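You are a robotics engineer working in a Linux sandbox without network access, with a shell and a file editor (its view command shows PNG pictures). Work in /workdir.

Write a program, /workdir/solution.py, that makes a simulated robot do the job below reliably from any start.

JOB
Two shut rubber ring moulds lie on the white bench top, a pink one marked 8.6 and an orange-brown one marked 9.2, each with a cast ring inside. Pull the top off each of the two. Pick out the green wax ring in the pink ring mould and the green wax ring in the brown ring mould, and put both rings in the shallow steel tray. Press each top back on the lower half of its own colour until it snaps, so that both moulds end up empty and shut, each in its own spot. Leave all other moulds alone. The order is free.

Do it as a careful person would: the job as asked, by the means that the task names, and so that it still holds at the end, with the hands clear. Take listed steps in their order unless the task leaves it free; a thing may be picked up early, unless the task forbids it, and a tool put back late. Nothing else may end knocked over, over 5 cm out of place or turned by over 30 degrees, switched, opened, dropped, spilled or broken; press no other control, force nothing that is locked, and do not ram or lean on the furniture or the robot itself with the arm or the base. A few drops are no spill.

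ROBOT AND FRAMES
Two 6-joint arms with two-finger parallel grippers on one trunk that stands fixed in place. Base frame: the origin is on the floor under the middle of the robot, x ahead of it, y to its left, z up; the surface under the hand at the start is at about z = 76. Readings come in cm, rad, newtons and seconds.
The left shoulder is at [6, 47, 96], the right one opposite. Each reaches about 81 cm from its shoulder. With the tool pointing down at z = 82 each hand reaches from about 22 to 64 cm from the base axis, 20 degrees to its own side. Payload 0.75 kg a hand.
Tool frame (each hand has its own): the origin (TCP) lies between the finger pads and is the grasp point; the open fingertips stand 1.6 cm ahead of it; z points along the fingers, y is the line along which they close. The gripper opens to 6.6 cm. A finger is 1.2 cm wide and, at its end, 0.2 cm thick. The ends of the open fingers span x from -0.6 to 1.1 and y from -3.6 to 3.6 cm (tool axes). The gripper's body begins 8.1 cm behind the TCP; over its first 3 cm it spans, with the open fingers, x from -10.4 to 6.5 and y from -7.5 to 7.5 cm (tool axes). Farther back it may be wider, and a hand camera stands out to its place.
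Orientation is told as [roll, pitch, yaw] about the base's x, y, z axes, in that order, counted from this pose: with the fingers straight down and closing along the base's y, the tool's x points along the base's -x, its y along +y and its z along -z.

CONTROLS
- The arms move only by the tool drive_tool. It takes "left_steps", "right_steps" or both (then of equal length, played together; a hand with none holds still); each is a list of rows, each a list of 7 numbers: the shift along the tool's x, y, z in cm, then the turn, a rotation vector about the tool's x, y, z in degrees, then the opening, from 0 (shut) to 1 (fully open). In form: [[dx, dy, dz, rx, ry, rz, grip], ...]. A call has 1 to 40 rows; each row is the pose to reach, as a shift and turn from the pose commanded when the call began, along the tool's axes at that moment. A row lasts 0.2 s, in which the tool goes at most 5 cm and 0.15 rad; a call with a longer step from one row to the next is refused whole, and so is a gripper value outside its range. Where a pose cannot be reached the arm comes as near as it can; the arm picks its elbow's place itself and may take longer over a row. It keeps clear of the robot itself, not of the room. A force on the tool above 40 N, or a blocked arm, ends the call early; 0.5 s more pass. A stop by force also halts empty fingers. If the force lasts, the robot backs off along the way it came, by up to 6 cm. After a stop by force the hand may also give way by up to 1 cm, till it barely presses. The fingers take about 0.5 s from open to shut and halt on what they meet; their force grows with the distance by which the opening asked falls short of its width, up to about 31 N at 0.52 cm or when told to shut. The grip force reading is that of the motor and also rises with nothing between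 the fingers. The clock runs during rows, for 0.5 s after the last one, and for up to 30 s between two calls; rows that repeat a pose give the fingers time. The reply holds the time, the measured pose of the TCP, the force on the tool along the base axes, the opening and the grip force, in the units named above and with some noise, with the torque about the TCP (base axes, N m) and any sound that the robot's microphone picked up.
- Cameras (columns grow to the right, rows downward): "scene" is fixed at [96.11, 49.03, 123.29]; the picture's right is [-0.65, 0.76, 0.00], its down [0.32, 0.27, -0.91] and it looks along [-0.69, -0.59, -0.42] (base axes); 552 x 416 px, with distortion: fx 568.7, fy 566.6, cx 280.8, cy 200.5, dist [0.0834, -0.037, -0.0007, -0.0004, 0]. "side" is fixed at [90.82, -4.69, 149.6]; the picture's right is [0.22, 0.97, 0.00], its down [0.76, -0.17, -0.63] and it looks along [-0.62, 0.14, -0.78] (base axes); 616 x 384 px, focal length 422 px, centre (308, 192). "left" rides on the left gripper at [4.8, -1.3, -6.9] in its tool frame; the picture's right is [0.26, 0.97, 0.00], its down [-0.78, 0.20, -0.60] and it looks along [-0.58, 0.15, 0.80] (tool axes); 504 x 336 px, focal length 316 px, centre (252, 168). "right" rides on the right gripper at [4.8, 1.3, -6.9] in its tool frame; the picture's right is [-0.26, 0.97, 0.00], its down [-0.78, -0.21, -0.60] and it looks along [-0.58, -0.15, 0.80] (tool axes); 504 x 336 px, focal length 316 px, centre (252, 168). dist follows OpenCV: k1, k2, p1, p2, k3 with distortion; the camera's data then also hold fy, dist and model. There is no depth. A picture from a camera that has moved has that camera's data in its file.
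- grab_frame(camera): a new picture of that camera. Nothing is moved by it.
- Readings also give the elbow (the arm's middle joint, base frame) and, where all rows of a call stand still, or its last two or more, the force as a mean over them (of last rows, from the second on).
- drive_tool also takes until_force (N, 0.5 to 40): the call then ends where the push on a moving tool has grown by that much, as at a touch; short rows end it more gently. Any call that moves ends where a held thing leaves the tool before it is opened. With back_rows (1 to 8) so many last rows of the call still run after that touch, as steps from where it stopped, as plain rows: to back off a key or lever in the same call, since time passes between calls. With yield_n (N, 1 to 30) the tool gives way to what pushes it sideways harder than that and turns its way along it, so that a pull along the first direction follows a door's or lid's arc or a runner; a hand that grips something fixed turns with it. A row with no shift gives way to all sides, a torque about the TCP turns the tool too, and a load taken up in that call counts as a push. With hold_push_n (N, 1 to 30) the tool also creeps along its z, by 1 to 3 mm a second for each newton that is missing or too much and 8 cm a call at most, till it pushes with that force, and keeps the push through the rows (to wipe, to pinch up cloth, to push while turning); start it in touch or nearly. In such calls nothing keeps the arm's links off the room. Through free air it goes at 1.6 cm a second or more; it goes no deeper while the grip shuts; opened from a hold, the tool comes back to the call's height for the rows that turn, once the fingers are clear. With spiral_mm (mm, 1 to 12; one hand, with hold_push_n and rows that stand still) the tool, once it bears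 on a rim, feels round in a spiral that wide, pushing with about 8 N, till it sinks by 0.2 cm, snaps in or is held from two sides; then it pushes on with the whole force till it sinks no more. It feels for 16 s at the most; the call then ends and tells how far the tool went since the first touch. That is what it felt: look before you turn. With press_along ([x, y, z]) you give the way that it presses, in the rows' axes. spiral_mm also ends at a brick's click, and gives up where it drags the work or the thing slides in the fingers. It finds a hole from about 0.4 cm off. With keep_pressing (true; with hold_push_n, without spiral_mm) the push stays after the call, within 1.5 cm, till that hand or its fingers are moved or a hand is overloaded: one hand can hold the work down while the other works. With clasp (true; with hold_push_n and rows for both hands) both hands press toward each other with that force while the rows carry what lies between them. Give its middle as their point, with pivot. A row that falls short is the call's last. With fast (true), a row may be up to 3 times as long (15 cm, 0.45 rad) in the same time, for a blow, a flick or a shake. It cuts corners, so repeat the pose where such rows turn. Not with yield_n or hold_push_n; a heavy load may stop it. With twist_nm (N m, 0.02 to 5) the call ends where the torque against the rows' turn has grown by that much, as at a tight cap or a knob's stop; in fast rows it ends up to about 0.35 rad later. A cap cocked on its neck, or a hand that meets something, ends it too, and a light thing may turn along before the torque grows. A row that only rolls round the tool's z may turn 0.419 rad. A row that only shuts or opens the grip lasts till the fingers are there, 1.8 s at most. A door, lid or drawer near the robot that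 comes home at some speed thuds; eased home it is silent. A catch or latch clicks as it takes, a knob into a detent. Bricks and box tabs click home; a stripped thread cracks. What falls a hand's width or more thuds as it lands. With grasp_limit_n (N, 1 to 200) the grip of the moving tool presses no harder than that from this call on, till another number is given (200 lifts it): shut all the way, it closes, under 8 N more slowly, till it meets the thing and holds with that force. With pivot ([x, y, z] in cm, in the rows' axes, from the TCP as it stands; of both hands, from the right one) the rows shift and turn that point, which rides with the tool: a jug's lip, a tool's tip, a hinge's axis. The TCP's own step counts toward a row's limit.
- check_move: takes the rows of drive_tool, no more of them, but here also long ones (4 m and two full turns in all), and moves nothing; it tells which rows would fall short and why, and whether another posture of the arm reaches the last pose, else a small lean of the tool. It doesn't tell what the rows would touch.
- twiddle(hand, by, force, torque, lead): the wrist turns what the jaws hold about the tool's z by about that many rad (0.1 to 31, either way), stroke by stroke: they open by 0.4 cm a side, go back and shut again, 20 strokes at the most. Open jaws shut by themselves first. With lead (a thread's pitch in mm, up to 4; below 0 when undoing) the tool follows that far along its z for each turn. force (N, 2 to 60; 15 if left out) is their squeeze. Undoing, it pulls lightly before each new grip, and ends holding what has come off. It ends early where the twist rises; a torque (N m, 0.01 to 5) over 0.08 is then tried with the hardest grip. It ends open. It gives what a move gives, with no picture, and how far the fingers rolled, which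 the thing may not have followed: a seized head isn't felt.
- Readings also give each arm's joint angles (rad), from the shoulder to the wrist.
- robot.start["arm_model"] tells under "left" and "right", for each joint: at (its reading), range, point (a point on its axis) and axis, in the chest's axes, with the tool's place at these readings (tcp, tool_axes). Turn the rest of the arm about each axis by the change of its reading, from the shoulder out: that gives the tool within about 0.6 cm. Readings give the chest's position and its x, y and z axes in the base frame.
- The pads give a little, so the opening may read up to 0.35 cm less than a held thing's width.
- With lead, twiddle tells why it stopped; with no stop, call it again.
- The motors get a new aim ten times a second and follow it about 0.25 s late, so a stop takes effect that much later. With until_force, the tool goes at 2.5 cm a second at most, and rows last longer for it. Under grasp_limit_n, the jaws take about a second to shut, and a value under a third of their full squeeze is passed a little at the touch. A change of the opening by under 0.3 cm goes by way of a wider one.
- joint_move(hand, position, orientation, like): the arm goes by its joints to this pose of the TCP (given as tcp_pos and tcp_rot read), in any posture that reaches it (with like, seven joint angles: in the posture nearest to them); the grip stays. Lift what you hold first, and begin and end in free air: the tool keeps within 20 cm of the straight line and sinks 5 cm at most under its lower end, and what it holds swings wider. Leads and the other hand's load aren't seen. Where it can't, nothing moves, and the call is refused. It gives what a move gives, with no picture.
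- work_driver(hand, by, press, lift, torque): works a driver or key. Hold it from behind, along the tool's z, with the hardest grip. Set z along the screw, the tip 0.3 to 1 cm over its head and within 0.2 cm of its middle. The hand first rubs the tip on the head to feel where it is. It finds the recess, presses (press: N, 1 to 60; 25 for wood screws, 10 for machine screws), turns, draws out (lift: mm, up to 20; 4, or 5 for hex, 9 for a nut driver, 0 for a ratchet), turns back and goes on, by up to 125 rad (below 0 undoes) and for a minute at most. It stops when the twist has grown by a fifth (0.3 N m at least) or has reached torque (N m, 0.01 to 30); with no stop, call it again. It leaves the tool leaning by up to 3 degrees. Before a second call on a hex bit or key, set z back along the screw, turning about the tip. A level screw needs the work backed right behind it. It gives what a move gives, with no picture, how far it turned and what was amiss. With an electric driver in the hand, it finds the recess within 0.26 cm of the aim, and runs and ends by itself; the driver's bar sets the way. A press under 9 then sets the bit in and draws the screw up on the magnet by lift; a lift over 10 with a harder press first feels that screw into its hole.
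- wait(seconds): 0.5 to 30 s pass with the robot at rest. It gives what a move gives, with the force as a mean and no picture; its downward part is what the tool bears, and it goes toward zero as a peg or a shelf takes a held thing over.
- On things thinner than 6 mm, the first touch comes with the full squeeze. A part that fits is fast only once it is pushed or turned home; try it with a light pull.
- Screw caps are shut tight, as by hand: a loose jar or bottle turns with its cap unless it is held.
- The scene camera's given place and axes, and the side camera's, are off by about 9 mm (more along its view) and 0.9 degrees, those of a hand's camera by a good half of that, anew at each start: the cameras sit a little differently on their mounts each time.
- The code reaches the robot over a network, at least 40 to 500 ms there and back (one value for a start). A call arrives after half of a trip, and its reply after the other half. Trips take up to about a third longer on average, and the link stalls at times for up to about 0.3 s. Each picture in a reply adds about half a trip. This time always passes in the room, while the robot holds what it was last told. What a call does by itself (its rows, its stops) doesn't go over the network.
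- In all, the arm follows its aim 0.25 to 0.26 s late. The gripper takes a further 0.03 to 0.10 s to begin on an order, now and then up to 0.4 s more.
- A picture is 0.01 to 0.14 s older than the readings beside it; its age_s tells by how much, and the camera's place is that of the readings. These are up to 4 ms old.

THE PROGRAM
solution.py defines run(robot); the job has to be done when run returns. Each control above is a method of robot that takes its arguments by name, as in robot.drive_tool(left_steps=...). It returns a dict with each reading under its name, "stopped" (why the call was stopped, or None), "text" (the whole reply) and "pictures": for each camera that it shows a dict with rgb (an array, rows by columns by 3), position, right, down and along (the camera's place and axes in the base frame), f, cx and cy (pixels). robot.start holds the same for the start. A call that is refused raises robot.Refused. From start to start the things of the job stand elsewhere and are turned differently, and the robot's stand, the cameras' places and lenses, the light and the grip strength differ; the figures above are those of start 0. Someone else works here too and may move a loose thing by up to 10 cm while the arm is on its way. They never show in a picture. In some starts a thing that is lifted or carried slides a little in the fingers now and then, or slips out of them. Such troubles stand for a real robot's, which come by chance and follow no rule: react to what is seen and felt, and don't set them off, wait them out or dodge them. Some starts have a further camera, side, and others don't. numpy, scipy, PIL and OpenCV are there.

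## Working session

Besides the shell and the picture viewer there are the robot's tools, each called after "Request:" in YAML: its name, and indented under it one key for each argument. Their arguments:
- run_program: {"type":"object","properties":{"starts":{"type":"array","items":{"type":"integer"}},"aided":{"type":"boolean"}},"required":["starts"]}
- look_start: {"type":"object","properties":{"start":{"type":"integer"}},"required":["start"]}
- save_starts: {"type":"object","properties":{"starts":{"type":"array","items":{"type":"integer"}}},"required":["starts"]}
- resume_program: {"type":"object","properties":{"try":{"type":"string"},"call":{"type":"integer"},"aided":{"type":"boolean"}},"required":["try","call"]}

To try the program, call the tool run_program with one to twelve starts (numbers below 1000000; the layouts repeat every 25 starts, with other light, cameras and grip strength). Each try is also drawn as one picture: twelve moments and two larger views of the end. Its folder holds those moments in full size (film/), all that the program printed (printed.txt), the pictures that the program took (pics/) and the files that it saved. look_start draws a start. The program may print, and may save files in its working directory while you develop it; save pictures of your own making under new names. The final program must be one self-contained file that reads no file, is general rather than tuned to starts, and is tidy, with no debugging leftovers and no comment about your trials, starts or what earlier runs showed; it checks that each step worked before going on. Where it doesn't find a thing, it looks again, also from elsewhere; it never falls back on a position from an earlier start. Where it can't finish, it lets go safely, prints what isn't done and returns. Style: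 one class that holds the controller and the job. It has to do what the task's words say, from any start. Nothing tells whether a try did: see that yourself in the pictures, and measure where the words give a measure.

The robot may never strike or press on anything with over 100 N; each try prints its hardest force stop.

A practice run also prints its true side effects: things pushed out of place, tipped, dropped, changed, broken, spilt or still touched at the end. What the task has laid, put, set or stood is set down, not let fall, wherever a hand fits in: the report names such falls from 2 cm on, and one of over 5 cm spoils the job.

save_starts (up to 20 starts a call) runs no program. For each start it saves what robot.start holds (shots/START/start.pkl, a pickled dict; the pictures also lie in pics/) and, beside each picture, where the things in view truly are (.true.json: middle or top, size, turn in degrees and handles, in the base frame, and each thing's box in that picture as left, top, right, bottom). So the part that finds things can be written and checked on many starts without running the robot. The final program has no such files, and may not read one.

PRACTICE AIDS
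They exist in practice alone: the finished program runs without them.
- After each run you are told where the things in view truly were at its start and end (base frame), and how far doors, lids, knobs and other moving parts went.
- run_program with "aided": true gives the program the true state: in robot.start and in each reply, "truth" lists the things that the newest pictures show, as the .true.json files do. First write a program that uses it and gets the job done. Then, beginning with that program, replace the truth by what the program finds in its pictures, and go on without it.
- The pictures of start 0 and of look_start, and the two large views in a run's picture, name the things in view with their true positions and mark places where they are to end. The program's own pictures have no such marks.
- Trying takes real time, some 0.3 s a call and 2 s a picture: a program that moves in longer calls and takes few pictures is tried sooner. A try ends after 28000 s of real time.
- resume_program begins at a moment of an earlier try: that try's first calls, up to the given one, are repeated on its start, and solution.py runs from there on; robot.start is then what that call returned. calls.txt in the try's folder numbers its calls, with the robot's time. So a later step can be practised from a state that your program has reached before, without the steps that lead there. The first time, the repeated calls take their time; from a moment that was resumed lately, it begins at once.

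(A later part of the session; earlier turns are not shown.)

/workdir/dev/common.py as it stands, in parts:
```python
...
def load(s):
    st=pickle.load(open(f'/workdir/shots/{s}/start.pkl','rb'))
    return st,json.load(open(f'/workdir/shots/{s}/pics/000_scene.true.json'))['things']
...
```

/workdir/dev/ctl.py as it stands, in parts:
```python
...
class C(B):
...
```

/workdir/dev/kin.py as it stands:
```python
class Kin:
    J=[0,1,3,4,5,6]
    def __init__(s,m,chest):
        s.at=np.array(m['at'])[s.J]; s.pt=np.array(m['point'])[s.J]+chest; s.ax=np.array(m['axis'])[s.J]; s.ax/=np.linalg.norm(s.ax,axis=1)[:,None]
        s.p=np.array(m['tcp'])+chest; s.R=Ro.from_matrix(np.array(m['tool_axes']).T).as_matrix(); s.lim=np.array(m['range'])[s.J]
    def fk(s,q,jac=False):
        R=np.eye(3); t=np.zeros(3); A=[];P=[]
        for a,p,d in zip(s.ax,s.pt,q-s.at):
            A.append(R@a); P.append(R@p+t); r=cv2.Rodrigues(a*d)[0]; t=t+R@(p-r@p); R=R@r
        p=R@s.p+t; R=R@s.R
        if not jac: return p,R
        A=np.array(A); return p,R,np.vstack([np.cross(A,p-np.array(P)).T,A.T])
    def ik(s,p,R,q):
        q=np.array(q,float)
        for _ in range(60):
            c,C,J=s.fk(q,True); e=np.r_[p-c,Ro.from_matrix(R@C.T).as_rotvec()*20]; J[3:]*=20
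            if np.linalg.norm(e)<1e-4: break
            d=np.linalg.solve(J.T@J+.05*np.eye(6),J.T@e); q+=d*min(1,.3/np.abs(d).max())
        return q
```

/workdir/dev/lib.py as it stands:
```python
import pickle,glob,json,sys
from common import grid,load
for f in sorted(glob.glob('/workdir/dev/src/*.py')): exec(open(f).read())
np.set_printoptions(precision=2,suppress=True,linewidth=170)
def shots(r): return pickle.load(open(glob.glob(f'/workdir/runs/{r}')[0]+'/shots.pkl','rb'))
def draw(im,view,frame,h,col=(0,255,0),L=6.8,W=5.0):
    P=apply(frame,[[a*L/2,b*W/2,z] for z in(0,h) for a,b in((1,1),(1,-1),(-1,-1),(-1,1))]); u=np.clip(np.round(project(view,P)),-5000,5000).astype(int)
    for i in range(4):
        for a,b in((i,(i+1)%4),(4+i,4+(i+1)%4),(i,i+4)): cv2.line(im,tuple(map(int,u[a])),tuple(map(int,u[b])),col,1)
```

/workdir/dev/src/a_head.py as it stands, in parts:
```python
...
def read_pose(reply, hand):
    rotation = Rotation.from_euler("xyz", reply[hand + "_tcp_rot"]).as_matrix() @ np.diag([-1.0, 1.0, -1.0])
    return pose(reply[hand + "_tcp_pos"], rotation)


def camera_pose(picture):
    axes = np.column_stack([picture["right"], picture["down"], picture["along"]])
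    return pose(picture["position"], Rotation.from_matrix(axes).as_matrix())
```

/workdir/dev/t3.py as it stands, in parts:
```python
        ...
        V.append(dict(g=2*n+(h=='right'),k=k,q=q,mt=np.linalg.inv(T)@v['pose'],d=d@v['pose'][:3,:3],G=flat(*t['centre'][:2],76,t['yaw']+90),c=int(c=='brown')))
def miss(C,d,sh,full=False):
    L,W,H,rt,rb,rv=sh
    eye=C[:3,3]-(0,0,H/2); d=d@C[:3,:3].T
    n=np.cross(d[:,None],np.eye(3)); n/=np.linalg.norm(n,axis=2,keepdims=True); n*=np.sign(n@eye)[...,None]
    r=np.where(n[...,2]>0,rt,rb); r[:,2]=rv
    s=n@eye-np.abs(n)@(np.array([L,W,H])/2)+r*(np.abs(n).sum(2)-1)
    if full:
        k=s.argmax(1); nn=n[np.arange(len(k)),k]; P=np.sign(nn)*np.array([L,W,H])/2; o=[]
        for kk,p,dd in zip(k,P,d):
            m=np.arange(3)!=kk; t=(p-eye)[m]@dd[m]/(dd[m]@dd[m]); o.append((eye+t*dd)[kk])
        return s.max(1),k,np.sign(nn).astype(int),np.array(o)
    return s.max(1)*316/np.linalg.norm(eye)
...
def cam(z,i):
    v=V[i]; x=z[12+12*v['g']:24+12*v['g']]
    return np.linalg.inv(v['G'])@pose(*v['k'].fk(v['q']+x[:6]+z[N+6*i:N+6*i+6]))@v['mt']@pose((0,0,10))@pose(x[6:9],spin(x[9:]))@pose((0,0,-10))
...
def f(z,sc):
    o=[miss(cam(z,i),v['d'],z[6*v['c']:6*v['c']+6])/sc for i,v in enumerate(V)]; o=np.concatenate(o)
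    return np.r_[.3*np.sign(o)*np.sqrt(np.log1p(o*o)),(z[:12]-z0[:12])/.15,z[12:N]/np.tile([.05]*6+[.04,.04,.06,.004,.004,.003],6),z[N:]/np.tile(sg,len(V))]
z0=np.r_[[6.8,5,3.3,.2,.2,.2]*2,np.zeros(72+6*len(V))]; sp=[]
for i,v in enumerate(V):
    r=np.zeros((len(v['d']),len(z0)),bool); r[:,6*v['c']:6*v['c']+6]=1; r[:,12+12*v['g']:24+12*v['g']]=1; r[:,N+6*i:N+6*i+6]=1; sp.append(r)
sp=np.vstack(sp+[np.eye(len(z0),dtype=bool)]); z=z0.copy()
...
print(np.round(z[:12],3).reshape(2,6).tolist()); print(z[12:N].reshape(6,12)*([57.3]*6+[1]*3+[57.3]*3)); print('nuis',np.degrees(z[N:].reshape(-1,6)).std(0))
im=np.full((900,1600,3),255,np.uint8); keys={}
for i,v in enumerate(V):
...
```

View /workdir/view/a.png

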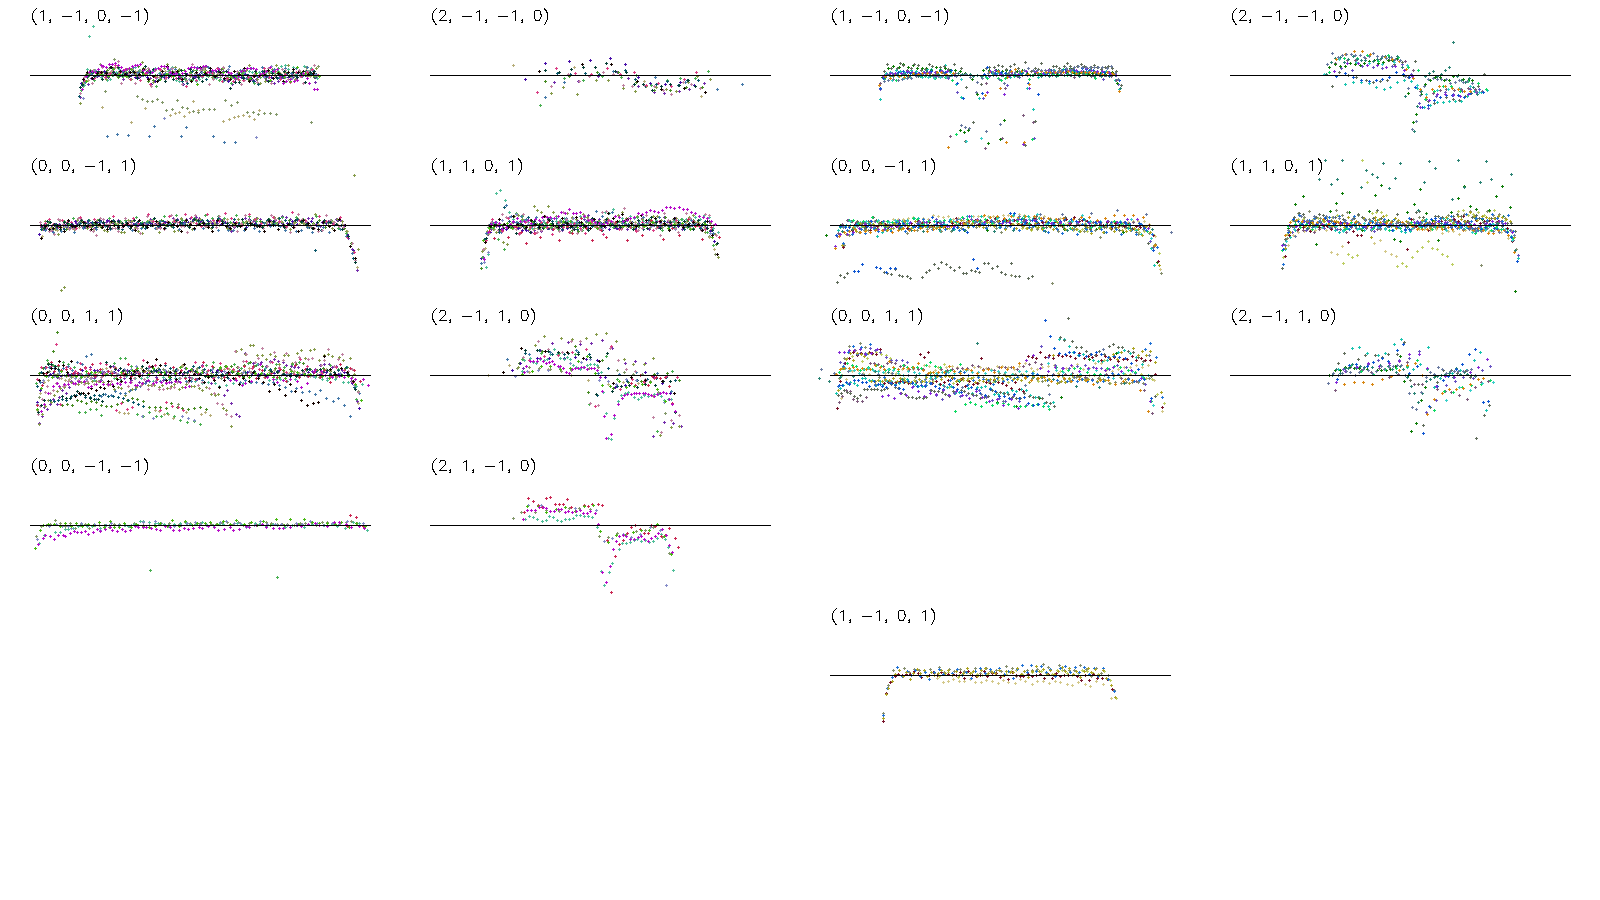

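```bash
cd /workdir/dev; python3 - <<'E'
s=open('t3.py').read()
a=s.index('def miss('); b=s.index('N=12+')
s=s[:a]+'''def miss(C,d,sh):
    d=d@C[:3,:3].T; n=np.cross(d[:,None],np.eye(3)); n/=np.linalg.norm(n,axis=2,keepdims=True); o=[]
    for L,W,z0,z1,r in((sh[0],sh[1],0,1.78,sh[5]),(sh[2],sh[3],1.75,sh[4],sh[6])):
        eye=C[:3,3]-(0,0,(z0+z1)/2); o.append((np.abs(n@eye)-np.abs(n)@(np.array([L,W,z1-z0])/2-r)).max(1)-r)
    return np.min(o,0)*316/np.linalg.norm(eye)
'''+s[b:s.index('im=np.full')]
s=s.replace("z[6*v['c']:6*v['c']+6]","z[:7]").replace("r[:,6*v['c']:6*v['c']+6]","r[:,:7]").replace("[6.8,5,3.3,.2,.2,.2]*2","[6.8,5,6.8,5,3.3,.2,.2,0,0,0,0,0]")
s+='''
for st in (0,13):
  S=shots(f'008_start{st}')
  for h in HANDS:
    m=np.array([(np.linalg.inv(read_pose(s['read'],h))@camera_pose(s['pic']))[:3,3] for s in S if s['cam']==h]); print(np.median(m,0),m.std(0), (np.linalg.inv(read_pose(load(st)[0],h))@camera_pose(load(st)[0]['pictures'][h]))[:3,3])
print([round(float(np.median(abs(miss(cam(z,i),v['d'],z[:7])))),2) for i,v in enumerate(V)])
'''
open('t4.py','w').write(s)
E
python3 t4.py
```

```text
[[6.741, 4.961, 6.781, 4.968, 3.329, 0.198], [0.38, 0.0, 0.0, 0.0, 0.0, 0.0]]
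[[-1.07 -0.61  1.18  3.15 -1.02  3.4   0.02 -0.01  0.01  0.04 -0.05 -0.02]
 [-1.19 -0.91  1.06  3.93 -0.75 -6.61  0.   -0.01 -0.01  0.08  0.01 -0.02]
 [ 0.45  0.05  0.09 -1.12 -0.32  0.15  0.01 -0.01  0.    0.04  0.   -0.  ]
 [ 0.73  0.16 -0.19 -1.25 -0.38 -0.18  0.   -0.01 -0.01 -0.04  0.02  0.01]
 [ 0.86 -0.12  0.48 -1.09 -1.6  -1.75  0.02 -0.01  0.01  0.   -0.05 -0.01]
 [-1.78  0.17 -0.73  3.21  2.78 -0.46 -0.01 -0.   -0.    0.16  0.21  0.08]]
nuis [0.02 0.03 0.02 0.06 0.09 0.07]
[ 4.75 -1.2  -6.95] [0.02 0.05 0.01] [ 4.75 -1.19 -6.92]
[ 4.7   1.22 -6.97] [0.03 0.04 0.04] [ 4.7   1.3  -6.98]
[ 4.81 -1.35 -6.93] [0.04 0.06 0.02] [ 4.83 -1.35 -6.94]
[ 4.82  1.32 -6.98] [0.04 0.03 0.02] [ 4.86  1.23 -6.98]
[0.11, 0.13, 0.14, 0.12, 0.14, 0.19, 0.24, 0.18, 0.19, 0.17, 0.25, 0.09, 0.18, 0.14, 0.13, 0.09, 0.24, 0.24, 0.17, 0.39, 0.17, 0.16, 0.11, 0.1, 0.16, 0.17, 0.16, 0.11, 0.15, 0.22, 0.26, 0.21, 0.18, 0.26, 0.24, 0.17]
```

```bash
cd /workdir && ls -la . dev dev/src runs && cat dev/src/a_head.py dev/src/b_vision.py
```

```text
.:
total 40
drwxr-xr-x  8 agent agent 4096 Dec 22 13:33 .
drwxr-xr-x 22 root  root  4096 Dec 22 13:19 ..
drwxr-xr-x  3 agent agent 4096 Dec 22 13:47 dev
drwxr-xr-x  2 agent agent 4096 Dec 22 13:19 pics
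drwxr-xr-x 11 agent agent 4096 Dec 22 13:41 runs
drwxr-xr-x 27 agent agent 4096 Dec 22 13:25 shots
-rw-r--r--  1 agent agent 8105 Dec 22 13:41 solution.py
drwxr-xr-x  3 agent agent 4096 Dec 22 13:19 start0
drwxr-xr-x  2 agent agent 4096 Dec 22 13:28 view

dev:
total 84180
drwxr-xr-x 3 agent agent     4096 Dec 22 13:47 .
drwxr-xr-x 8 agent agent     4096 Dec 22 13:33 ..
-rw-r--r-- 1 agent agent 86122225 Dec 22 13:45 D.pkl
-rw-r--r-- 1 agent agent      782 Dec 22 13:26 a.py
-rw-r--r-- 1 agent agent     2315 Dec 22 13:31 base.py
-rw-r--r-- 1 agent agent     1375 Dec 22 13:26 common.py
-rw-r--r-- 1 agent agent     3493 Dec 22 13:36 ctl.py
-rw-r--r-- 1 agent agent     4044 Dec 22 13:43 fing.py
-rw-r--r-- 1 agent agent      550 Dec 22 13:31 j.py
-rw-r--r-- 1 agent agent     1003 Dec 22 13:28 kin.py
-rw-r--r-- 1 agent agent      631 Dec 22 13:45 lib.py
-rw-r--r-- 1 agent agent      716 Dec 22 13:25 list.py
-rw-r--r-- 1 agent agent      636 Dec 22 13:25 mont.py
-rw-r--r-- 1 agent agent      651 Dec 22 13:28 sh.py
drwxr-xr-x 2 agent agent     4096 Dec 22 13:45 src
-rw-r--r-- 1 agent agent     1446 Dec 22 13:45 t1.py
-rw-r--r-- 1 agent agent     2399 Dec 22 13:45 t2.py
-rw-r--r-- 1 agent agent     3134 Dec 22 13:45 t3.py
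-rw-r--r-- 1 agent agent     2655 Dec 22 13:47 t4.py
-rw-r--r-- 1 agent agent      554 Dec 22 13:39 z.py

dev/src:
total 24
drwxr-xr-x 2 agent agent 4096 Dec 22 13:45 .
drwxr-xr-x 3 agent agent 4096 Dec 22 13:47 ..
-rw-r--r-- 1 agent agent 2694 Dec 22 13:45 a_head.py
-rw-r--r-- 1 agent agent 8848 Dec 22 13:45 b_vision.py

runs:
total 44
drwxr-xr-x 11 agent agent 4096 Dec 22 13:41 .
drwxr-xr-x  8 agent agent 4096 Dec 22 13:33 ..
drwxr-xr-x  4 agent agent 4096 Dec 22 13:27 003_start0
drwxr-xr-x  4 agent agent 4096 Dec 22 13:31 004_start0
drwxr-xr-x  4 agent agent 4096 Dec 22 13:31 004_start13
drwxr-xr-x  4 agent agent 4096 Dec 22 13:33 005_start0
drwxr-xr-x  4 agent agent 4096 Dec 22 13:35 006_start0
drwxr-xr-x  4 agent agent 4096 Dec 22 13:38 007_start7
drwxr-xr-x  4 agent agent 4096 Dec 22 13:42 008_start0
drwxr-xr-x  4 agent agent 4096 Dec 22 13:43 008_start13
drwxr-xr-x  4 agent agent 4096 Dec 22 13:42 008_start9
"""Empty two rubber ring moulds into the steel tray and shut them again.

Lengths are in cm and poses are 4x4 matrices in the base frame. A mould part's frame lies in the middle of its
underside, with x along its length. A hand's frame is the tool frame, moved to the middle of the fingertips.
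"""
import itertools

import cv2
import numpy as np
from scipy.ndimage import gaussian_filter1d, map_coordinates
from scipy.optimize import least_squares
from scipy.spatial.transform import Rotation

HANDS = ("left", "right")
JOINTS = [0, 1, 3, 4, 5, 6]
FULL_OPENING = 6.6
FINGERTIPS = np.array([0.25, 0.0, 1.6])
BENCH = 76.0
MOULD_LENGTH, MOULD_WIDTH, EDGE_RADIUS = 6.8, 5.0, 0.2
HEIGHT = {"whole": 3.3, "lower": 1.77, "top": 1.55}
TRAY_LENGTH, TRAY_WIDTH, TRAY_RIM, TRAY_FLOOR = 16.0, 11.0, 1.6, 0.3


# ---------------------------------------------------------------- geometry

def pose(position=(0, 0, 0), rotation=None):
    result = np.eye(4)
    result[:3, 3] = position
    if rotation is not None:
        result[:3, :3] = rotation
    return result


def spin(vector):
    return cv2.Rodrigues(np.asarray(vector, float))[0]


def spin_of(rotation):
    return Rotation.from_matrix(rotation).as_rotvec()


def flat(x, y, z, heading):
    """A level pose; heading in degrees."""
    return pose((x, y, z), spin((0, 0, np.radians(heading))))


def heading_of(frame):
    return np.degrees(np.arctan2(frame[1, 0], frame[0, 0]))


def tilt_of(frame):
    return np.degrees(np.arccos(np.clip(frame[2, 2], -1, 1)))


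def shifted(frame, offset):
    return pose(offset) @ frame


def apply(frame, points):
    return np.asarray(points, float) @ frame[:3, :3].T + frame[:3, 3]


def between(first, second, share):
    turn = spin_of(first[:3, :3].T @ second[:3, :3])
    return pose(first[:3, 3] + share * (second[:3, 3] - first[:3, 3]), first[:3, :3] @ spin(share * turn))


def gap(first, second):
    """Distance (cm) and angle (rad) between two poses."""
    return np.linalg.norm(first[:3, 3] - second[:3, 3]), np.linalg.norm(spin_of(first[:3, :3].T @ second[:3, :3]))


def grasp(position, heading, lean):
    """Fingers that point down, then lean toward the heading. The hand camera looks along the heading."""
    return pose(position, spin((0, 0, np.radians(heading))) @ spin((0, np.pi - np.radians(lean), 0)))


def read_pose(reply, hand):
    rotation = Rotation.from_euler("xyz", reply[hand + "_tcp_rot"]).as_matrix() @ np.diag([-1.0, 1.0, -1.0])
    return pose(reply[hand + "_tcp_pos"], rotation)


def camera_pose(picture):
    axes = np.column_stack([picture["right"], picture["down"], picture["along"]])
    return pose(picture["position"], Rotation.from_matrix(axes).as_matrix())


# ---------------------------------------------------------------- pictures

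def make_view(picture, frame=None):
    """A picture with its lens, its camera's pose and a mask of the pixels that the fingers hide."""
    lens = np.array([[picture["f"], 0, picture["cx"] - 0.5],
                     [0, picture.get("fy", picture["f"]), picture["cy"] - 0.5], [0, 0, 1]])
    rgb = np.ascontiguousarray(picture["rgb"], np.uint8)
    if picture.get("dist") is not None:
        rgb = cv2.undistort(rgb, lens, np.asarray(picture["dist"], float))
    return {"rgb": rgb.astype(np.float32), "lens": lens, "hidden": np.zeros(rgb.shape[:2], bool),
            "pose": camera_pose(picture) if frame is None else frame}


def project(view, points):
    local = apply(np.linalg.inv(view["pose"]), points) @ view["lens"].T
    return local[..., :2] / np.maximum(local[..., 2:], 0.05)


def rays(view, pixels):
    pixels = np.asarray(pixels, float)
    result = np.concatenate([pixels, np.ones_like(pixels[..., :1])], -1) @ np.linalg.inv(view["lens"]).T
    return result / np.linalg.norm(result, axis=-1, keepdims=True) @ view["pose"][:3, :3].T


def on_level(view, pixels, height):
    direction, origin = rays(view, pixels), view["pose"][:3, 3]
    return origin + direction * (height - origin[2]) / np.minimum(direction[..., 2:], -1e-3)


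def sample(image, pixels):
    if image.ndim == 3:
        return np.stack([sample(image[..., k], pixels) for k in range(image.shape[2])], -1)
    return map_coordinates(image.astype(np.float32), [pixels[..., 1], pixels[..., 0]], order=1, mode="nearest")


def visible(view, pixels, margin=3):
    rows, columns = view["hidden"].shape
    inside = (pixels.min(-1) >= margin) & (pixels[..., 0] < columns - margin - 1) & (pixels[..., 1] < rows - margin - 1)
    return inside & (sample(view["hidden"], pixels) == 0)


def steepest(image, pixels, normals, reach):
    """Where a grey image rises most, or a colour image changes most, along each normal, and by how much a pixel."""
    steps = np.arange(-reach, reach + 0.01, 0.25)
    profiles = sample(image, pixels[:, None] + steps[:, None] * normals[:, None])
    slope = 4 * gaussian_filter1d(profiles, 3, axis=1, order=1, mode="nearest")
    if slope.ndim == 3:
        slope = np.linalg.norm(slope, axis=2)
    peak = np.clip(slope.argmax(1), 1, len(steps) - 2)
    before, at, after = (slope[np.arange(len(peak)), peak + k] for k in (-1, 0, 1))
    offset = steps[peak] + np.clip(0.125 * (before - after) / np.minimum(before - 2 * at + after, -1e-6), -0.25, 0.25)
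    return pixels + offset[:, None] * normals, at


def finger_edges(opening):
    """Points on the three outline edges of each finger, the edges' directions and a point inside (tool frame)."""
    points, directions, inner = [], [], []
    for side in (-1, 1):
        y = side * opening / 2
        for start, direction, shares in (
                ((0.745, y + side * 0.182, 1.6), (0.205, side * 0.437, -1), np.linspace(0.2, 2.6, 14)),
                ((0.745, y, 1.6), (-0.985, 0, 0), np.linspace(0.15, 0.85, 10)),
                ((-0.24, y, 1.6), (-0.355, side * 0.098, -1), np.linspace(0.2, 3.0, 14))):
            points += [np.add(start, share * np.array(direction)) for share in shares]
            directions += [direction] * len(shares)
            inner += [(0.25, y + side * 0.2, 0.3)] * len(shares)
    return np.array(points), np.array(directions), np.array(inner)


def finger_mask(view, tool, opening):
    mask = np.zeros(view["hidden"].shape, np.uint8)
    for side in (-1, 1):
        corners = [(x, side * (opening / 2 + y), 1.6 - back) for back in (0, 6.5)
                   for x in (0.745 + 0.205 * back, -0.24 - 0.355 * back) for y in (0.098 * back, 0.182 + 0.437 * back)]
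        cv2.fillConvexPoly(mask, cv2.convexHull(np.round(project(view, apply(tool, corners))).astype(np.int32)), 1)
    return cv2.dilate(mask, np.ones((9, 9), np.uint8)) > 0


def fit_mount(picture, mount, opening):
    """The hand camera's true pose in the tool frame, from the fingers' outline, and the share of it that fits."""
    view = make_view(picture, mount)
    grey = view["rgb"].max(2)
    points, directions, inner = finger_edges(opening)

    def moved(change):
        return dict(view, pose=mount @ pose(change[:3], spin(change[3:])))

    def outline(change):
        pixels = project(moved(change), points)
        normals = (project(moved(change), points + 0.01 * directions) - pixels)[:, ::-1] * (1, -1)
        normals *= np.sign(((pixels - project(moved(change), inner)) * normals).sum(1))[:, None]
        return pixels, normals / np.linalg.norm(normals, axis=1, keepdims=True)

    across = np.arange(-1.5, 1.51, 0.12)
    shifts = np.array(list(itertools.product(across, across, np.arange(-2.4, 2.41, 0.3))))
    normals = outline(np.zeros(6))[1]
    pixels = project(view, points - (shifts @ mount[:3, :3].T)[:, None])
    clipped = np.clip(grey, 30, 110)
    contrast = (sample(clipped, pixels + 5 * normals) - sample(clipped, pixels - 5 * normals)).mean(1)
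    change = np.r_[shifts[contrast.argmax()], 0, 0, 0]
    for reach in (8, 4, 3):
        pixels, normals = outline(change)
        edge, strength = steepest(grey, pixels, normals, reach)

        def misfit(trial):
            off = ((project(moved(trial), points) - edge) * normals).sum(1)
            return np.r_[off[strength > 12] / 0.4, trial[:3] / 0.7, trial[3:] / 0.006]

        result = least_squares(misfit, change, loss="soft_l1")
        change = result.x
    return moved(change)["pose"], np.sum(np.abs(result.fun[:-6]) < 1.5) / len(points)


def rubber_mask(view, colour):
    red, green, blue = np.moveaxis(cv2.GaussianBlur(view["rgb"], (0, 0), 0.8) / view.get("white", 1.0), 2, 0)
    tint = (blue - green) / np.maximum(red - green, 1)
    vivid = (red - green > 0.15 * (red + green)) & (red - green > 12)
    return vivid & ((tint > 0.15) & (tint < 1.3) if colour == "pink" else (tint < -0.15) & (tint > -1.2))


def blobs(mask, least):
    """The connected parts of a mask, holes filled, that have at least so many pixels."""
    mask = cv2.morphologyEx(mask.astype(np.uint8), cv2.MORPH_OPEN, np.ones((3, 3), np.uint8))
    contours = cv2.findContours(mask, cv2.RETR_EXTERNAL, cv2.CHAIN_APPROX_NONE)[0]
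    return [cv2.drawContours(np.zeros_like(mask), [contour], 0, 1, -1) > 0
            for contour in contours if cv2.contourArea(contour) >= least]


def outline_rays(view, blob):
    """Rays through a blob's outline, without the stretches where a finger or the picture's border cuts it off."""
    contours = cv2.findContours(blob.astype(np.uint8), cv2.RETR_EXTERNAL, cv2.CHAIN_APPROX_NONE)[0]
    pixels = np.concatenate(contours)[:, 0].astype(float)
    pixels = pixels[::max(1, len(pixels) // 200)]
    down, right = np.gradient(cv2.GaussianBlur(blob.astype(np.float32), (0, 0), 2.5))
    normals = -sample(np.dstack([right, down]), pixels)
    normals /= np.maximum(np.linalg.norm(normals, axis=1, keepdims=True), 1e-6)
    pixels = steepest(view["rgb"], pixels + 0.5 * normals, normals, 3)[0]
    light = view["rgb"].max(2)
    free = sample(light, pixels + 3 * normals) > np.minimum(0.55 * sample(light, pixels - 3 * normals), 55)
    return rays(view, pixels[free & visible(view, pixels)])


def miss_distance(origin, directions, frame, height):
    """By how many cm each ray passes outside a mould part's outline (negative: inside)."""
    eye = apply(np.linalg.inv(frame), origin) - (0, 0, height / 2)
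    normals = np.cross((directions @ frame[:3, :3])[:, None], np.eye(3))
    normals /= np.maximum(np.linalg.norm(normals, axis=2, keepdims=True), 1e-9)
    half = np.array([MOULD_LENGTH, MOULD_WIDTH, height]) / 2 - EDGE_RADIUS
    return (np.abs(normals @ eye) - np.abs(normals) @ half).max(1) - EDGE_RADIUS


def fit_part(view, directions, guess, height, lift=1.0, tilt=3.0, scales=(6.0, 1.5, 0.5)):
    """Fit a part's pose to outline rays; it may rise by about lift (cm) and tip by about tilt (degrees).

    Returns the pose and each ray's misfit in pixels."""
    origin = view["pose"][:3, 3]
    per_cm = view["lens"][0, 0] / np.linalg.norm(apply(guess, (0, 0, height / 2)) - origin)
    freedom = np.array([8, 8, lift, np.radians(tilt), np.radians(tilt), 2])

    def moved(change):
        return pose(guess[:3, 3] + change[:3], spin(change[3:]) @ guess[:3, :3])

    def misfit(change, scale):
        off = per_cm * miss_distance(origin, directions, moved(change), height) / scale
        return np.r_[0.5 * np.sign(off) * np.sqrt(np.log1p(off ** 2)), change / freedom]

    change = np.zeros(6)
    for scale in scales:
        change = least_squares(misfit, change, args=(scale,), x_scale=(1, 1, 1, 0.2, 0.2, 0.2), max_nfev=25,
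                               ftol=1e-5).x
    return moved(change), per_cm * miss_distance(origin, directions, moved(change), height)
```

```bash
cd /workdir/dev && cat base.py kin.py ctl.py lib.py common.py sh.py
```

```text
import numpy as np, cv2, pickle, time
from scipy.spatial.transform import Rotation as Ro
np.set_printoptions(precision=2,suppress=True,linewidth=170)
R0=np.diag([-1.,1,-1])
def LOG(*a): print(*a,file=open("log.txt","a"))
def Rz(a): return Ro.from_euler('z',a,degrees=True).as_matrix()
def Ry(a): return Ro.from_euler('y',a,degrees=True).as_matrix()
def Rx(a): return Ro.from_euler('x',a,degrees=True).as_matrix()
class B:
    def __init__(s,robot):
        s.r=robot; s.last=robot.start; s.cmd={}; s.grip={}; s.shots=[]; s.truth=robot.start.get('truth')
        for h in('left','right'):
            s.cmd[h]=s.pose(h); s.grip[h]=min(1,s.last[h+'_opening']/6.6)
    def pose(s,h): return np.array(s.last[h+'_tcp_pos'],float),Ro.from_euler('xyz',s.last[h+'_tcp_rot']).as_matrix()@R0
    def show(s,h,tag=''):
        p,R=s.pose(h); c,C=s.cmd[h]; l=s.last
        LOG(f"{l['time']:.1f} {tag} {h} p{p} err{p-c} rerr{np.degrees(Ro.from_matrix(R@C.T).as_rotvec())} F{l[h+'_force']} T{l[h+'_wrist_torque']} open {l[h+'_opening']} gf {l[h+'_gripper_force']} q{l[h+'_joint angles']} stop={l['stopped']} snd={[(k,v) for k,v in l.items() if 'sound' in k or 'heard' in k]}")
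    def move(s,h,p=None,R=None,g=None,v=3.,w=.12,hold=1,tag='',**kw):
        c,C=s.cmd[h]; p=c if p is None else np.array(p,float); R=C if R is None else R; g=s.grip[h] if g is None else g
        d=C.T@(p-c); rv=Ro.from_matrix(C.T@R).as_rotvec()
        n=int(max(1,np.ceil(np.linalg.norm(d)/v),np.ceil(np.linalg.norm(rv)/w)))
        rows=[[*map(float,d*i/n),*map(float,np.degrees(rv)*i/n),float(g)] for i in range(1,n+1)]; rows+=[rows[-1]]*hold
        s.last=s.r.drive_tool(**{h+'_steps':rows},**kw); s.cmd[h]=(p,R); s.grip[h]=g
        s.show(h,tag); return s.last
    def snap(s,cam,tag=''):
        r=s.r.grab_frame(camera=cam); p=dict(r['pictures'][cam])
        s.shots.append(dict(cam=cam,tag=tag,pic=p,read={k:v for k,v in s.last.items() if k not in('pictures','text','truth')},truth=r.get('truth')))
        s.truth=r.get('truth'); return r
    def tr(s):
        T=s.truth['things'] if isinstance(s.truth,dict) else s.truth
        for t in T:
            if t['name'] in('ring mould','mould top','wax ring'): LOG("     ",{k:v for k,v in t.items() if k not in('box','size')})
    def save(s): pickle.dump(s.shots,open('shots.pkl','wb'))
class Kin:
    J=[0,1,3,4,5,6]
    def __init__(s,m,chest):
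        s.at=np.array(m['at'])[s.J]; s.pt=np.array(m['point'])[s.J]+chest; s.ax=np.array(m['axis'])[s.J]; s.ax/=np.linalg.norm(s.ax,axis=1)[:,None]
        s.p=np.array(m['tcp'])+chest; s.R=Ro.from_matrix(np.array(m['tool_axes']).T).as_matrix(); s.lim=np.array(m['range'])[s.J]
    def fk(s,q,jac=False):
        R=np.eye(3); t=np.zeros(3); A=[];P=[]
        for a,p,d in zip(s.ax,s.pt,q-s.at):
            A.append(R@a); P.append(R@p+t); r=cv2.Rodrigues(a*d)[0]; t=t+R@(p-r@p); R=R@r
        p=R@s.p+t; R=R@s.R
        if not jac: return p,R
        A=np.array(A); return p,R,np.vstack([np.cross(A,p-np.array(P)).T,A.T])
    def ik(s,p,R,q):
        q=np.array(q,float)
        for _ in range(60):
            c,C,J=s.fk(q,True); e=np.r_[p-c,Ro.from_matrix(R@C.T).as_rotvec()*20]; J[3:]*=20
            if np.linalg.norm(e)<1e-4: break
            d=np.linalg.solve(J.T@J+.05*np.eye(6),J.T@e); q+=d*min(1,.3/np.abs(d).max())
        return q
def tool(heading,lean,flip=False):
    """fingers lean from straight down toward heading; flip: the camera side faces the heading"""
    return Rz(heading)@Ry(-lean)@(Rz(180) if flip else np.eye(3))@R0
class C(B):
    def __init__(s,robot):
        B.__init__(s,robot)
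        am=robot.start.get('arm_model') or pickle.load(open('/workdir/shots/0/start.pkl','rb'))['arm_model']
        s.k={h:Kin(am[h],np.array([0,0,96.])) for h in s.cmd}
        s.lead={h:np.array([[3,10,5,3,4,5],[-3,-28,-7,-3,-7,-4]])/1000. for h in s.cmd}
    def q(s,h): return s.k[h].ik(*s.pose(h),np.array(s.last[h+'_joint angles'])[Kin.J])
    def play(s,h,qs,g=None,hold=0,**kw):
        g=s.grip[h] if g is None else g; k=s.k[h]
        poses=[]; a,A=s.cmd[h]
        for q in qs:
            p,R=k.fk(q); rv=Ro.from_matrix(A.T@R).as_rotvec()
            n=int(max(1,np.ceil(np.linalg.norm(p-a)/4.8),np.ceil(np.linalg.norm(rv)/.145)))
            poses+=[(a+(p-a)*i/n,A@Ro.from_rotvec(rv*i/n).as_matrix()) for i in range(1,n+1)]; a,A=p,R
        poses+=[poses[-1]]*hold
        for i in range(0,len(poses),20):
            c,Cc=s.cmd[h]; part=poses[i:i+20]
            rows=[[*map(float,Cc.T@(p-c)),*map(float,Ro.from_matrix(Cc.T@R).as_rotvec(degrees=True)),float(g)] for p,R in part]
            s.last=s.r.drive_tool(**{h+'_steps':rows},**kw); s.cmd[h]=part[-1]; s.grip[h]=g
            extra=s.last['text'].split('chest axes')[1].split('\n')[1:]
            if extra or s.last['stopped']: LOG('   TEXT',extra,s.last['stopped'])
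            ks=[k for k in s.last if not k.startswith(('left','right','chest')) and k not in('time','text','stopped','pictures','truth')]
            if ks: LOG('   KEYS',{k:s.last[k] for k in ks})
            if s.last['stopped']: s.cmd[h]=s.pose(h); return False
        return True
    def go(s,h,p,R,g=None,v=3.,w=.12,hold=0,learn=True,tag=None,**kw):
        k=s.k[h]; a,A=s.pose(h); p=np.array(p,float); q0=q=s.q(h); off=k.ik(*s.cmd[h],q)-q
        rv=Ro.from_matrix(A.T@R).as_rotvec()
        n=int(max(1,np.ceil(np.linalg.norm(p-a)/v),np.ceil(np.linalg.norm(rv)/w))); qs=[]; L=s.lead[h]; ref=q.copy(); dr=np.zeros(6)
        for i in range(1,n+1):
            q=k.ik(a+(p-a)*i/n,A@Ro.from_rotvec(rv*i/n).as_matrix(),q)
            mv=np.abs(q-ref)>.0015; dr=np.where(mv,np.sign(q-ref),dr); ref=np.where(mv,q,ref)
            off=np.where(dr>0,L[0],np.where(dr<0,L[1],off)); qs.append(q+off)
        ok=s.play(h,qs,g,hold,**kw)
        if ok and learn:
            q1=s.q(h); seen=qs[-1]-q1
            for j in range(6):
                if dr[j]: r=0 if dr[j]>0 else 1; L[r,j]+=.6*(seen[j]-L[r,j])
        e=s.pose(h)[0]-p; er=Ro.from_matrix(s.pose(h)[1]@R.T).as_rotvec(degrees=True)
        LOG(f"{s.last['time']:.1f} {tag or ''} {h} to {p} err {e} {er} F{s.last[h+'_force']} open {s.last[h+'_opening']} gf {s.last[h+'_gripper_force']}")
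        return e
    def settle(s,h,p,R,tol=.1,n=6,**kw):
        for i in range(n):
            e=s.go(h,p,R,**kw)
            if np.linalg.norm(e)<tol: break
        return e
    def swing(s,h,p,R,g=None):
        k=s.k[h]; q0=s.q(h); best=None
        for a in(-2.5,0,2.5):
            q=q0.copy(); q[3]=0;q[4]=1.; q[5]=a; q=k.ik(np.array(p,float),R,q); q[5]=(q[5]+np.pi)%(2*np.pi)-np.pi
            if np.linalg.norm(k.fk(q)[0]-p)<.05 and (best is None or abs(q[3])<abs(best[3])): best=q
        LOG('swing',h,q0,best)
        n=int(np.abs(best-q0).max()/.1)+1
        s.play(h,[q0+(best-q0)*i/n for i in range(1,n+1)],g); s.show(h)
import pickle,glob,json,sys
from common import grid,load
for f in sorted(glob.glob('/workdir/dev/src/*.py')): exec(open(f).read())
np.set_printoptions(precision=2,suppress=True,linewidth=170)
def shots(r): return pickle.load(open(glob.glob(f'/workdir/runs/{r}')[0]+'/shots.pkl','rb'))
def draw(im,view,frame,h,col=(0,255,0),L=6.8,W=5.0):
    P=apply(frame,[[a*L/2,b*W/2,z] for z in(0,h) for a,b in((1,1),(1,-1),(-1,-1),(-1,1))]); u=np.clip(np.round(project(view,P)),-5000,5000).astype(int)
    for i in range(4):
        for a,b in((i,(i+1)%4),(4+i,4+(i+1)%4),(i,i+4)): cv2.line(im,tuple(map(int,u[a])),tuple(map(int,u[b])),col,1)
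import json,pickle,numpy as np,cv2,glob
from scipy.spatial.transform import Rotation as Ro
np.set_printoptions(precision=2,suppress=True,linewidth=170)
R0=np.diag([-1.,1,-1])
def load(s):
    st=pickle.load(open(f'/workdir/shots/{s}/start.pkl','rb'))
    return st,json.load(open(f'/workdir/shots/{s}/pics/000_scene.true.json'))['things']
def proj(p,X):
    X=np.atleast_2d(X)-p['position']; x=X@p['right']; y=X@p['down']; z=X@p['along']; x=x/z;y=y/z
    if 'dist' in p:
        k1,k2,p1,p2,k3=p['dist']; r=x*x+y*y; k=1+k1*r+k2*r*r+k3*r**3
        x,y=x*k+2*p1*x*y+p2*(r+2*x*x),y*k+p1*(r+2*y*y)+2*p2*x*y
    return np.c_[p['f']*x+p['cx'],p.get('fy',p['f'])*y+p['cy']]
def Rz(a): return Ro.from_euler('z',a,degrees=True).as_matrix()
def drawbox(im,p,c,sz,yaw,z0,z1,k=1,col=(0,255,0)):
    P=np.array([[sx*sz[0]/2,sy*sz[1]/2,z] for z in(z0,z1) for sx,sy in((1,1),(1,-1),(-1,-1),(-1,1))])@Rz(yaw).T+[c[0],c[1],0]
    u=(proj(p,P)*k).astype(int)
    for i in range(4):
        for a,b in((i,(i+1)%4),(4+i,4+(i+1)%4),(i,i+4)): cv2.line(im,tuple(map(int,u[a])),tuple(map(int,u[b])),col,1)
def grid(ims,n):
    h=max(i.shape[0] for i in ims); w=max(i.shape[1] for i in ims)
    ims=[cv2.copyMakeBorder(i,0,h-i.shape[0],0,w-i.shape[1],0) for i in ims]
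    while len(ims)%n: ims.append(np.zeros_like(ims[0]))
    return np.vstack([np.hstack(ims[i:i+n]) for i in range(0,len(ims),n)])
import sys; sys.path.insert(0,'/workdir/dev')
from common import *
run=glob.glob(f'/workdir/runs/{sys.argv[1]}*')[0]
S=pickle.load(open(run+'/shots.pkl','rb'))
sel=eval(sys.argv[2]) if len(sys.argv)>2 else range(len(S))
n=int(sys.argv[3]) if len(sys.argv)>3 else 3
k=float(sys.argv[4]) if len(sys.argv)>4 else 1
ims=[]
for i in sel:
    if i>=len(S): continue
    s=S[i]; im=s['pic']['rgb'][:,:,::-1].copy(); im=cv2.resize(im,None,fx=k,fy=k,interpolation=cv2.INTER_CUBIC if k>1 else cv2.INTER_AREA); cv2.putText(im,f"{i} {s['cam']} {s['tag']}",(5,18),0,0.55,(0,255,255),2); ims.append(im)
cv2.imwrite('/workdir/view/s.png',grid(ims,n)); print(len(S))
```

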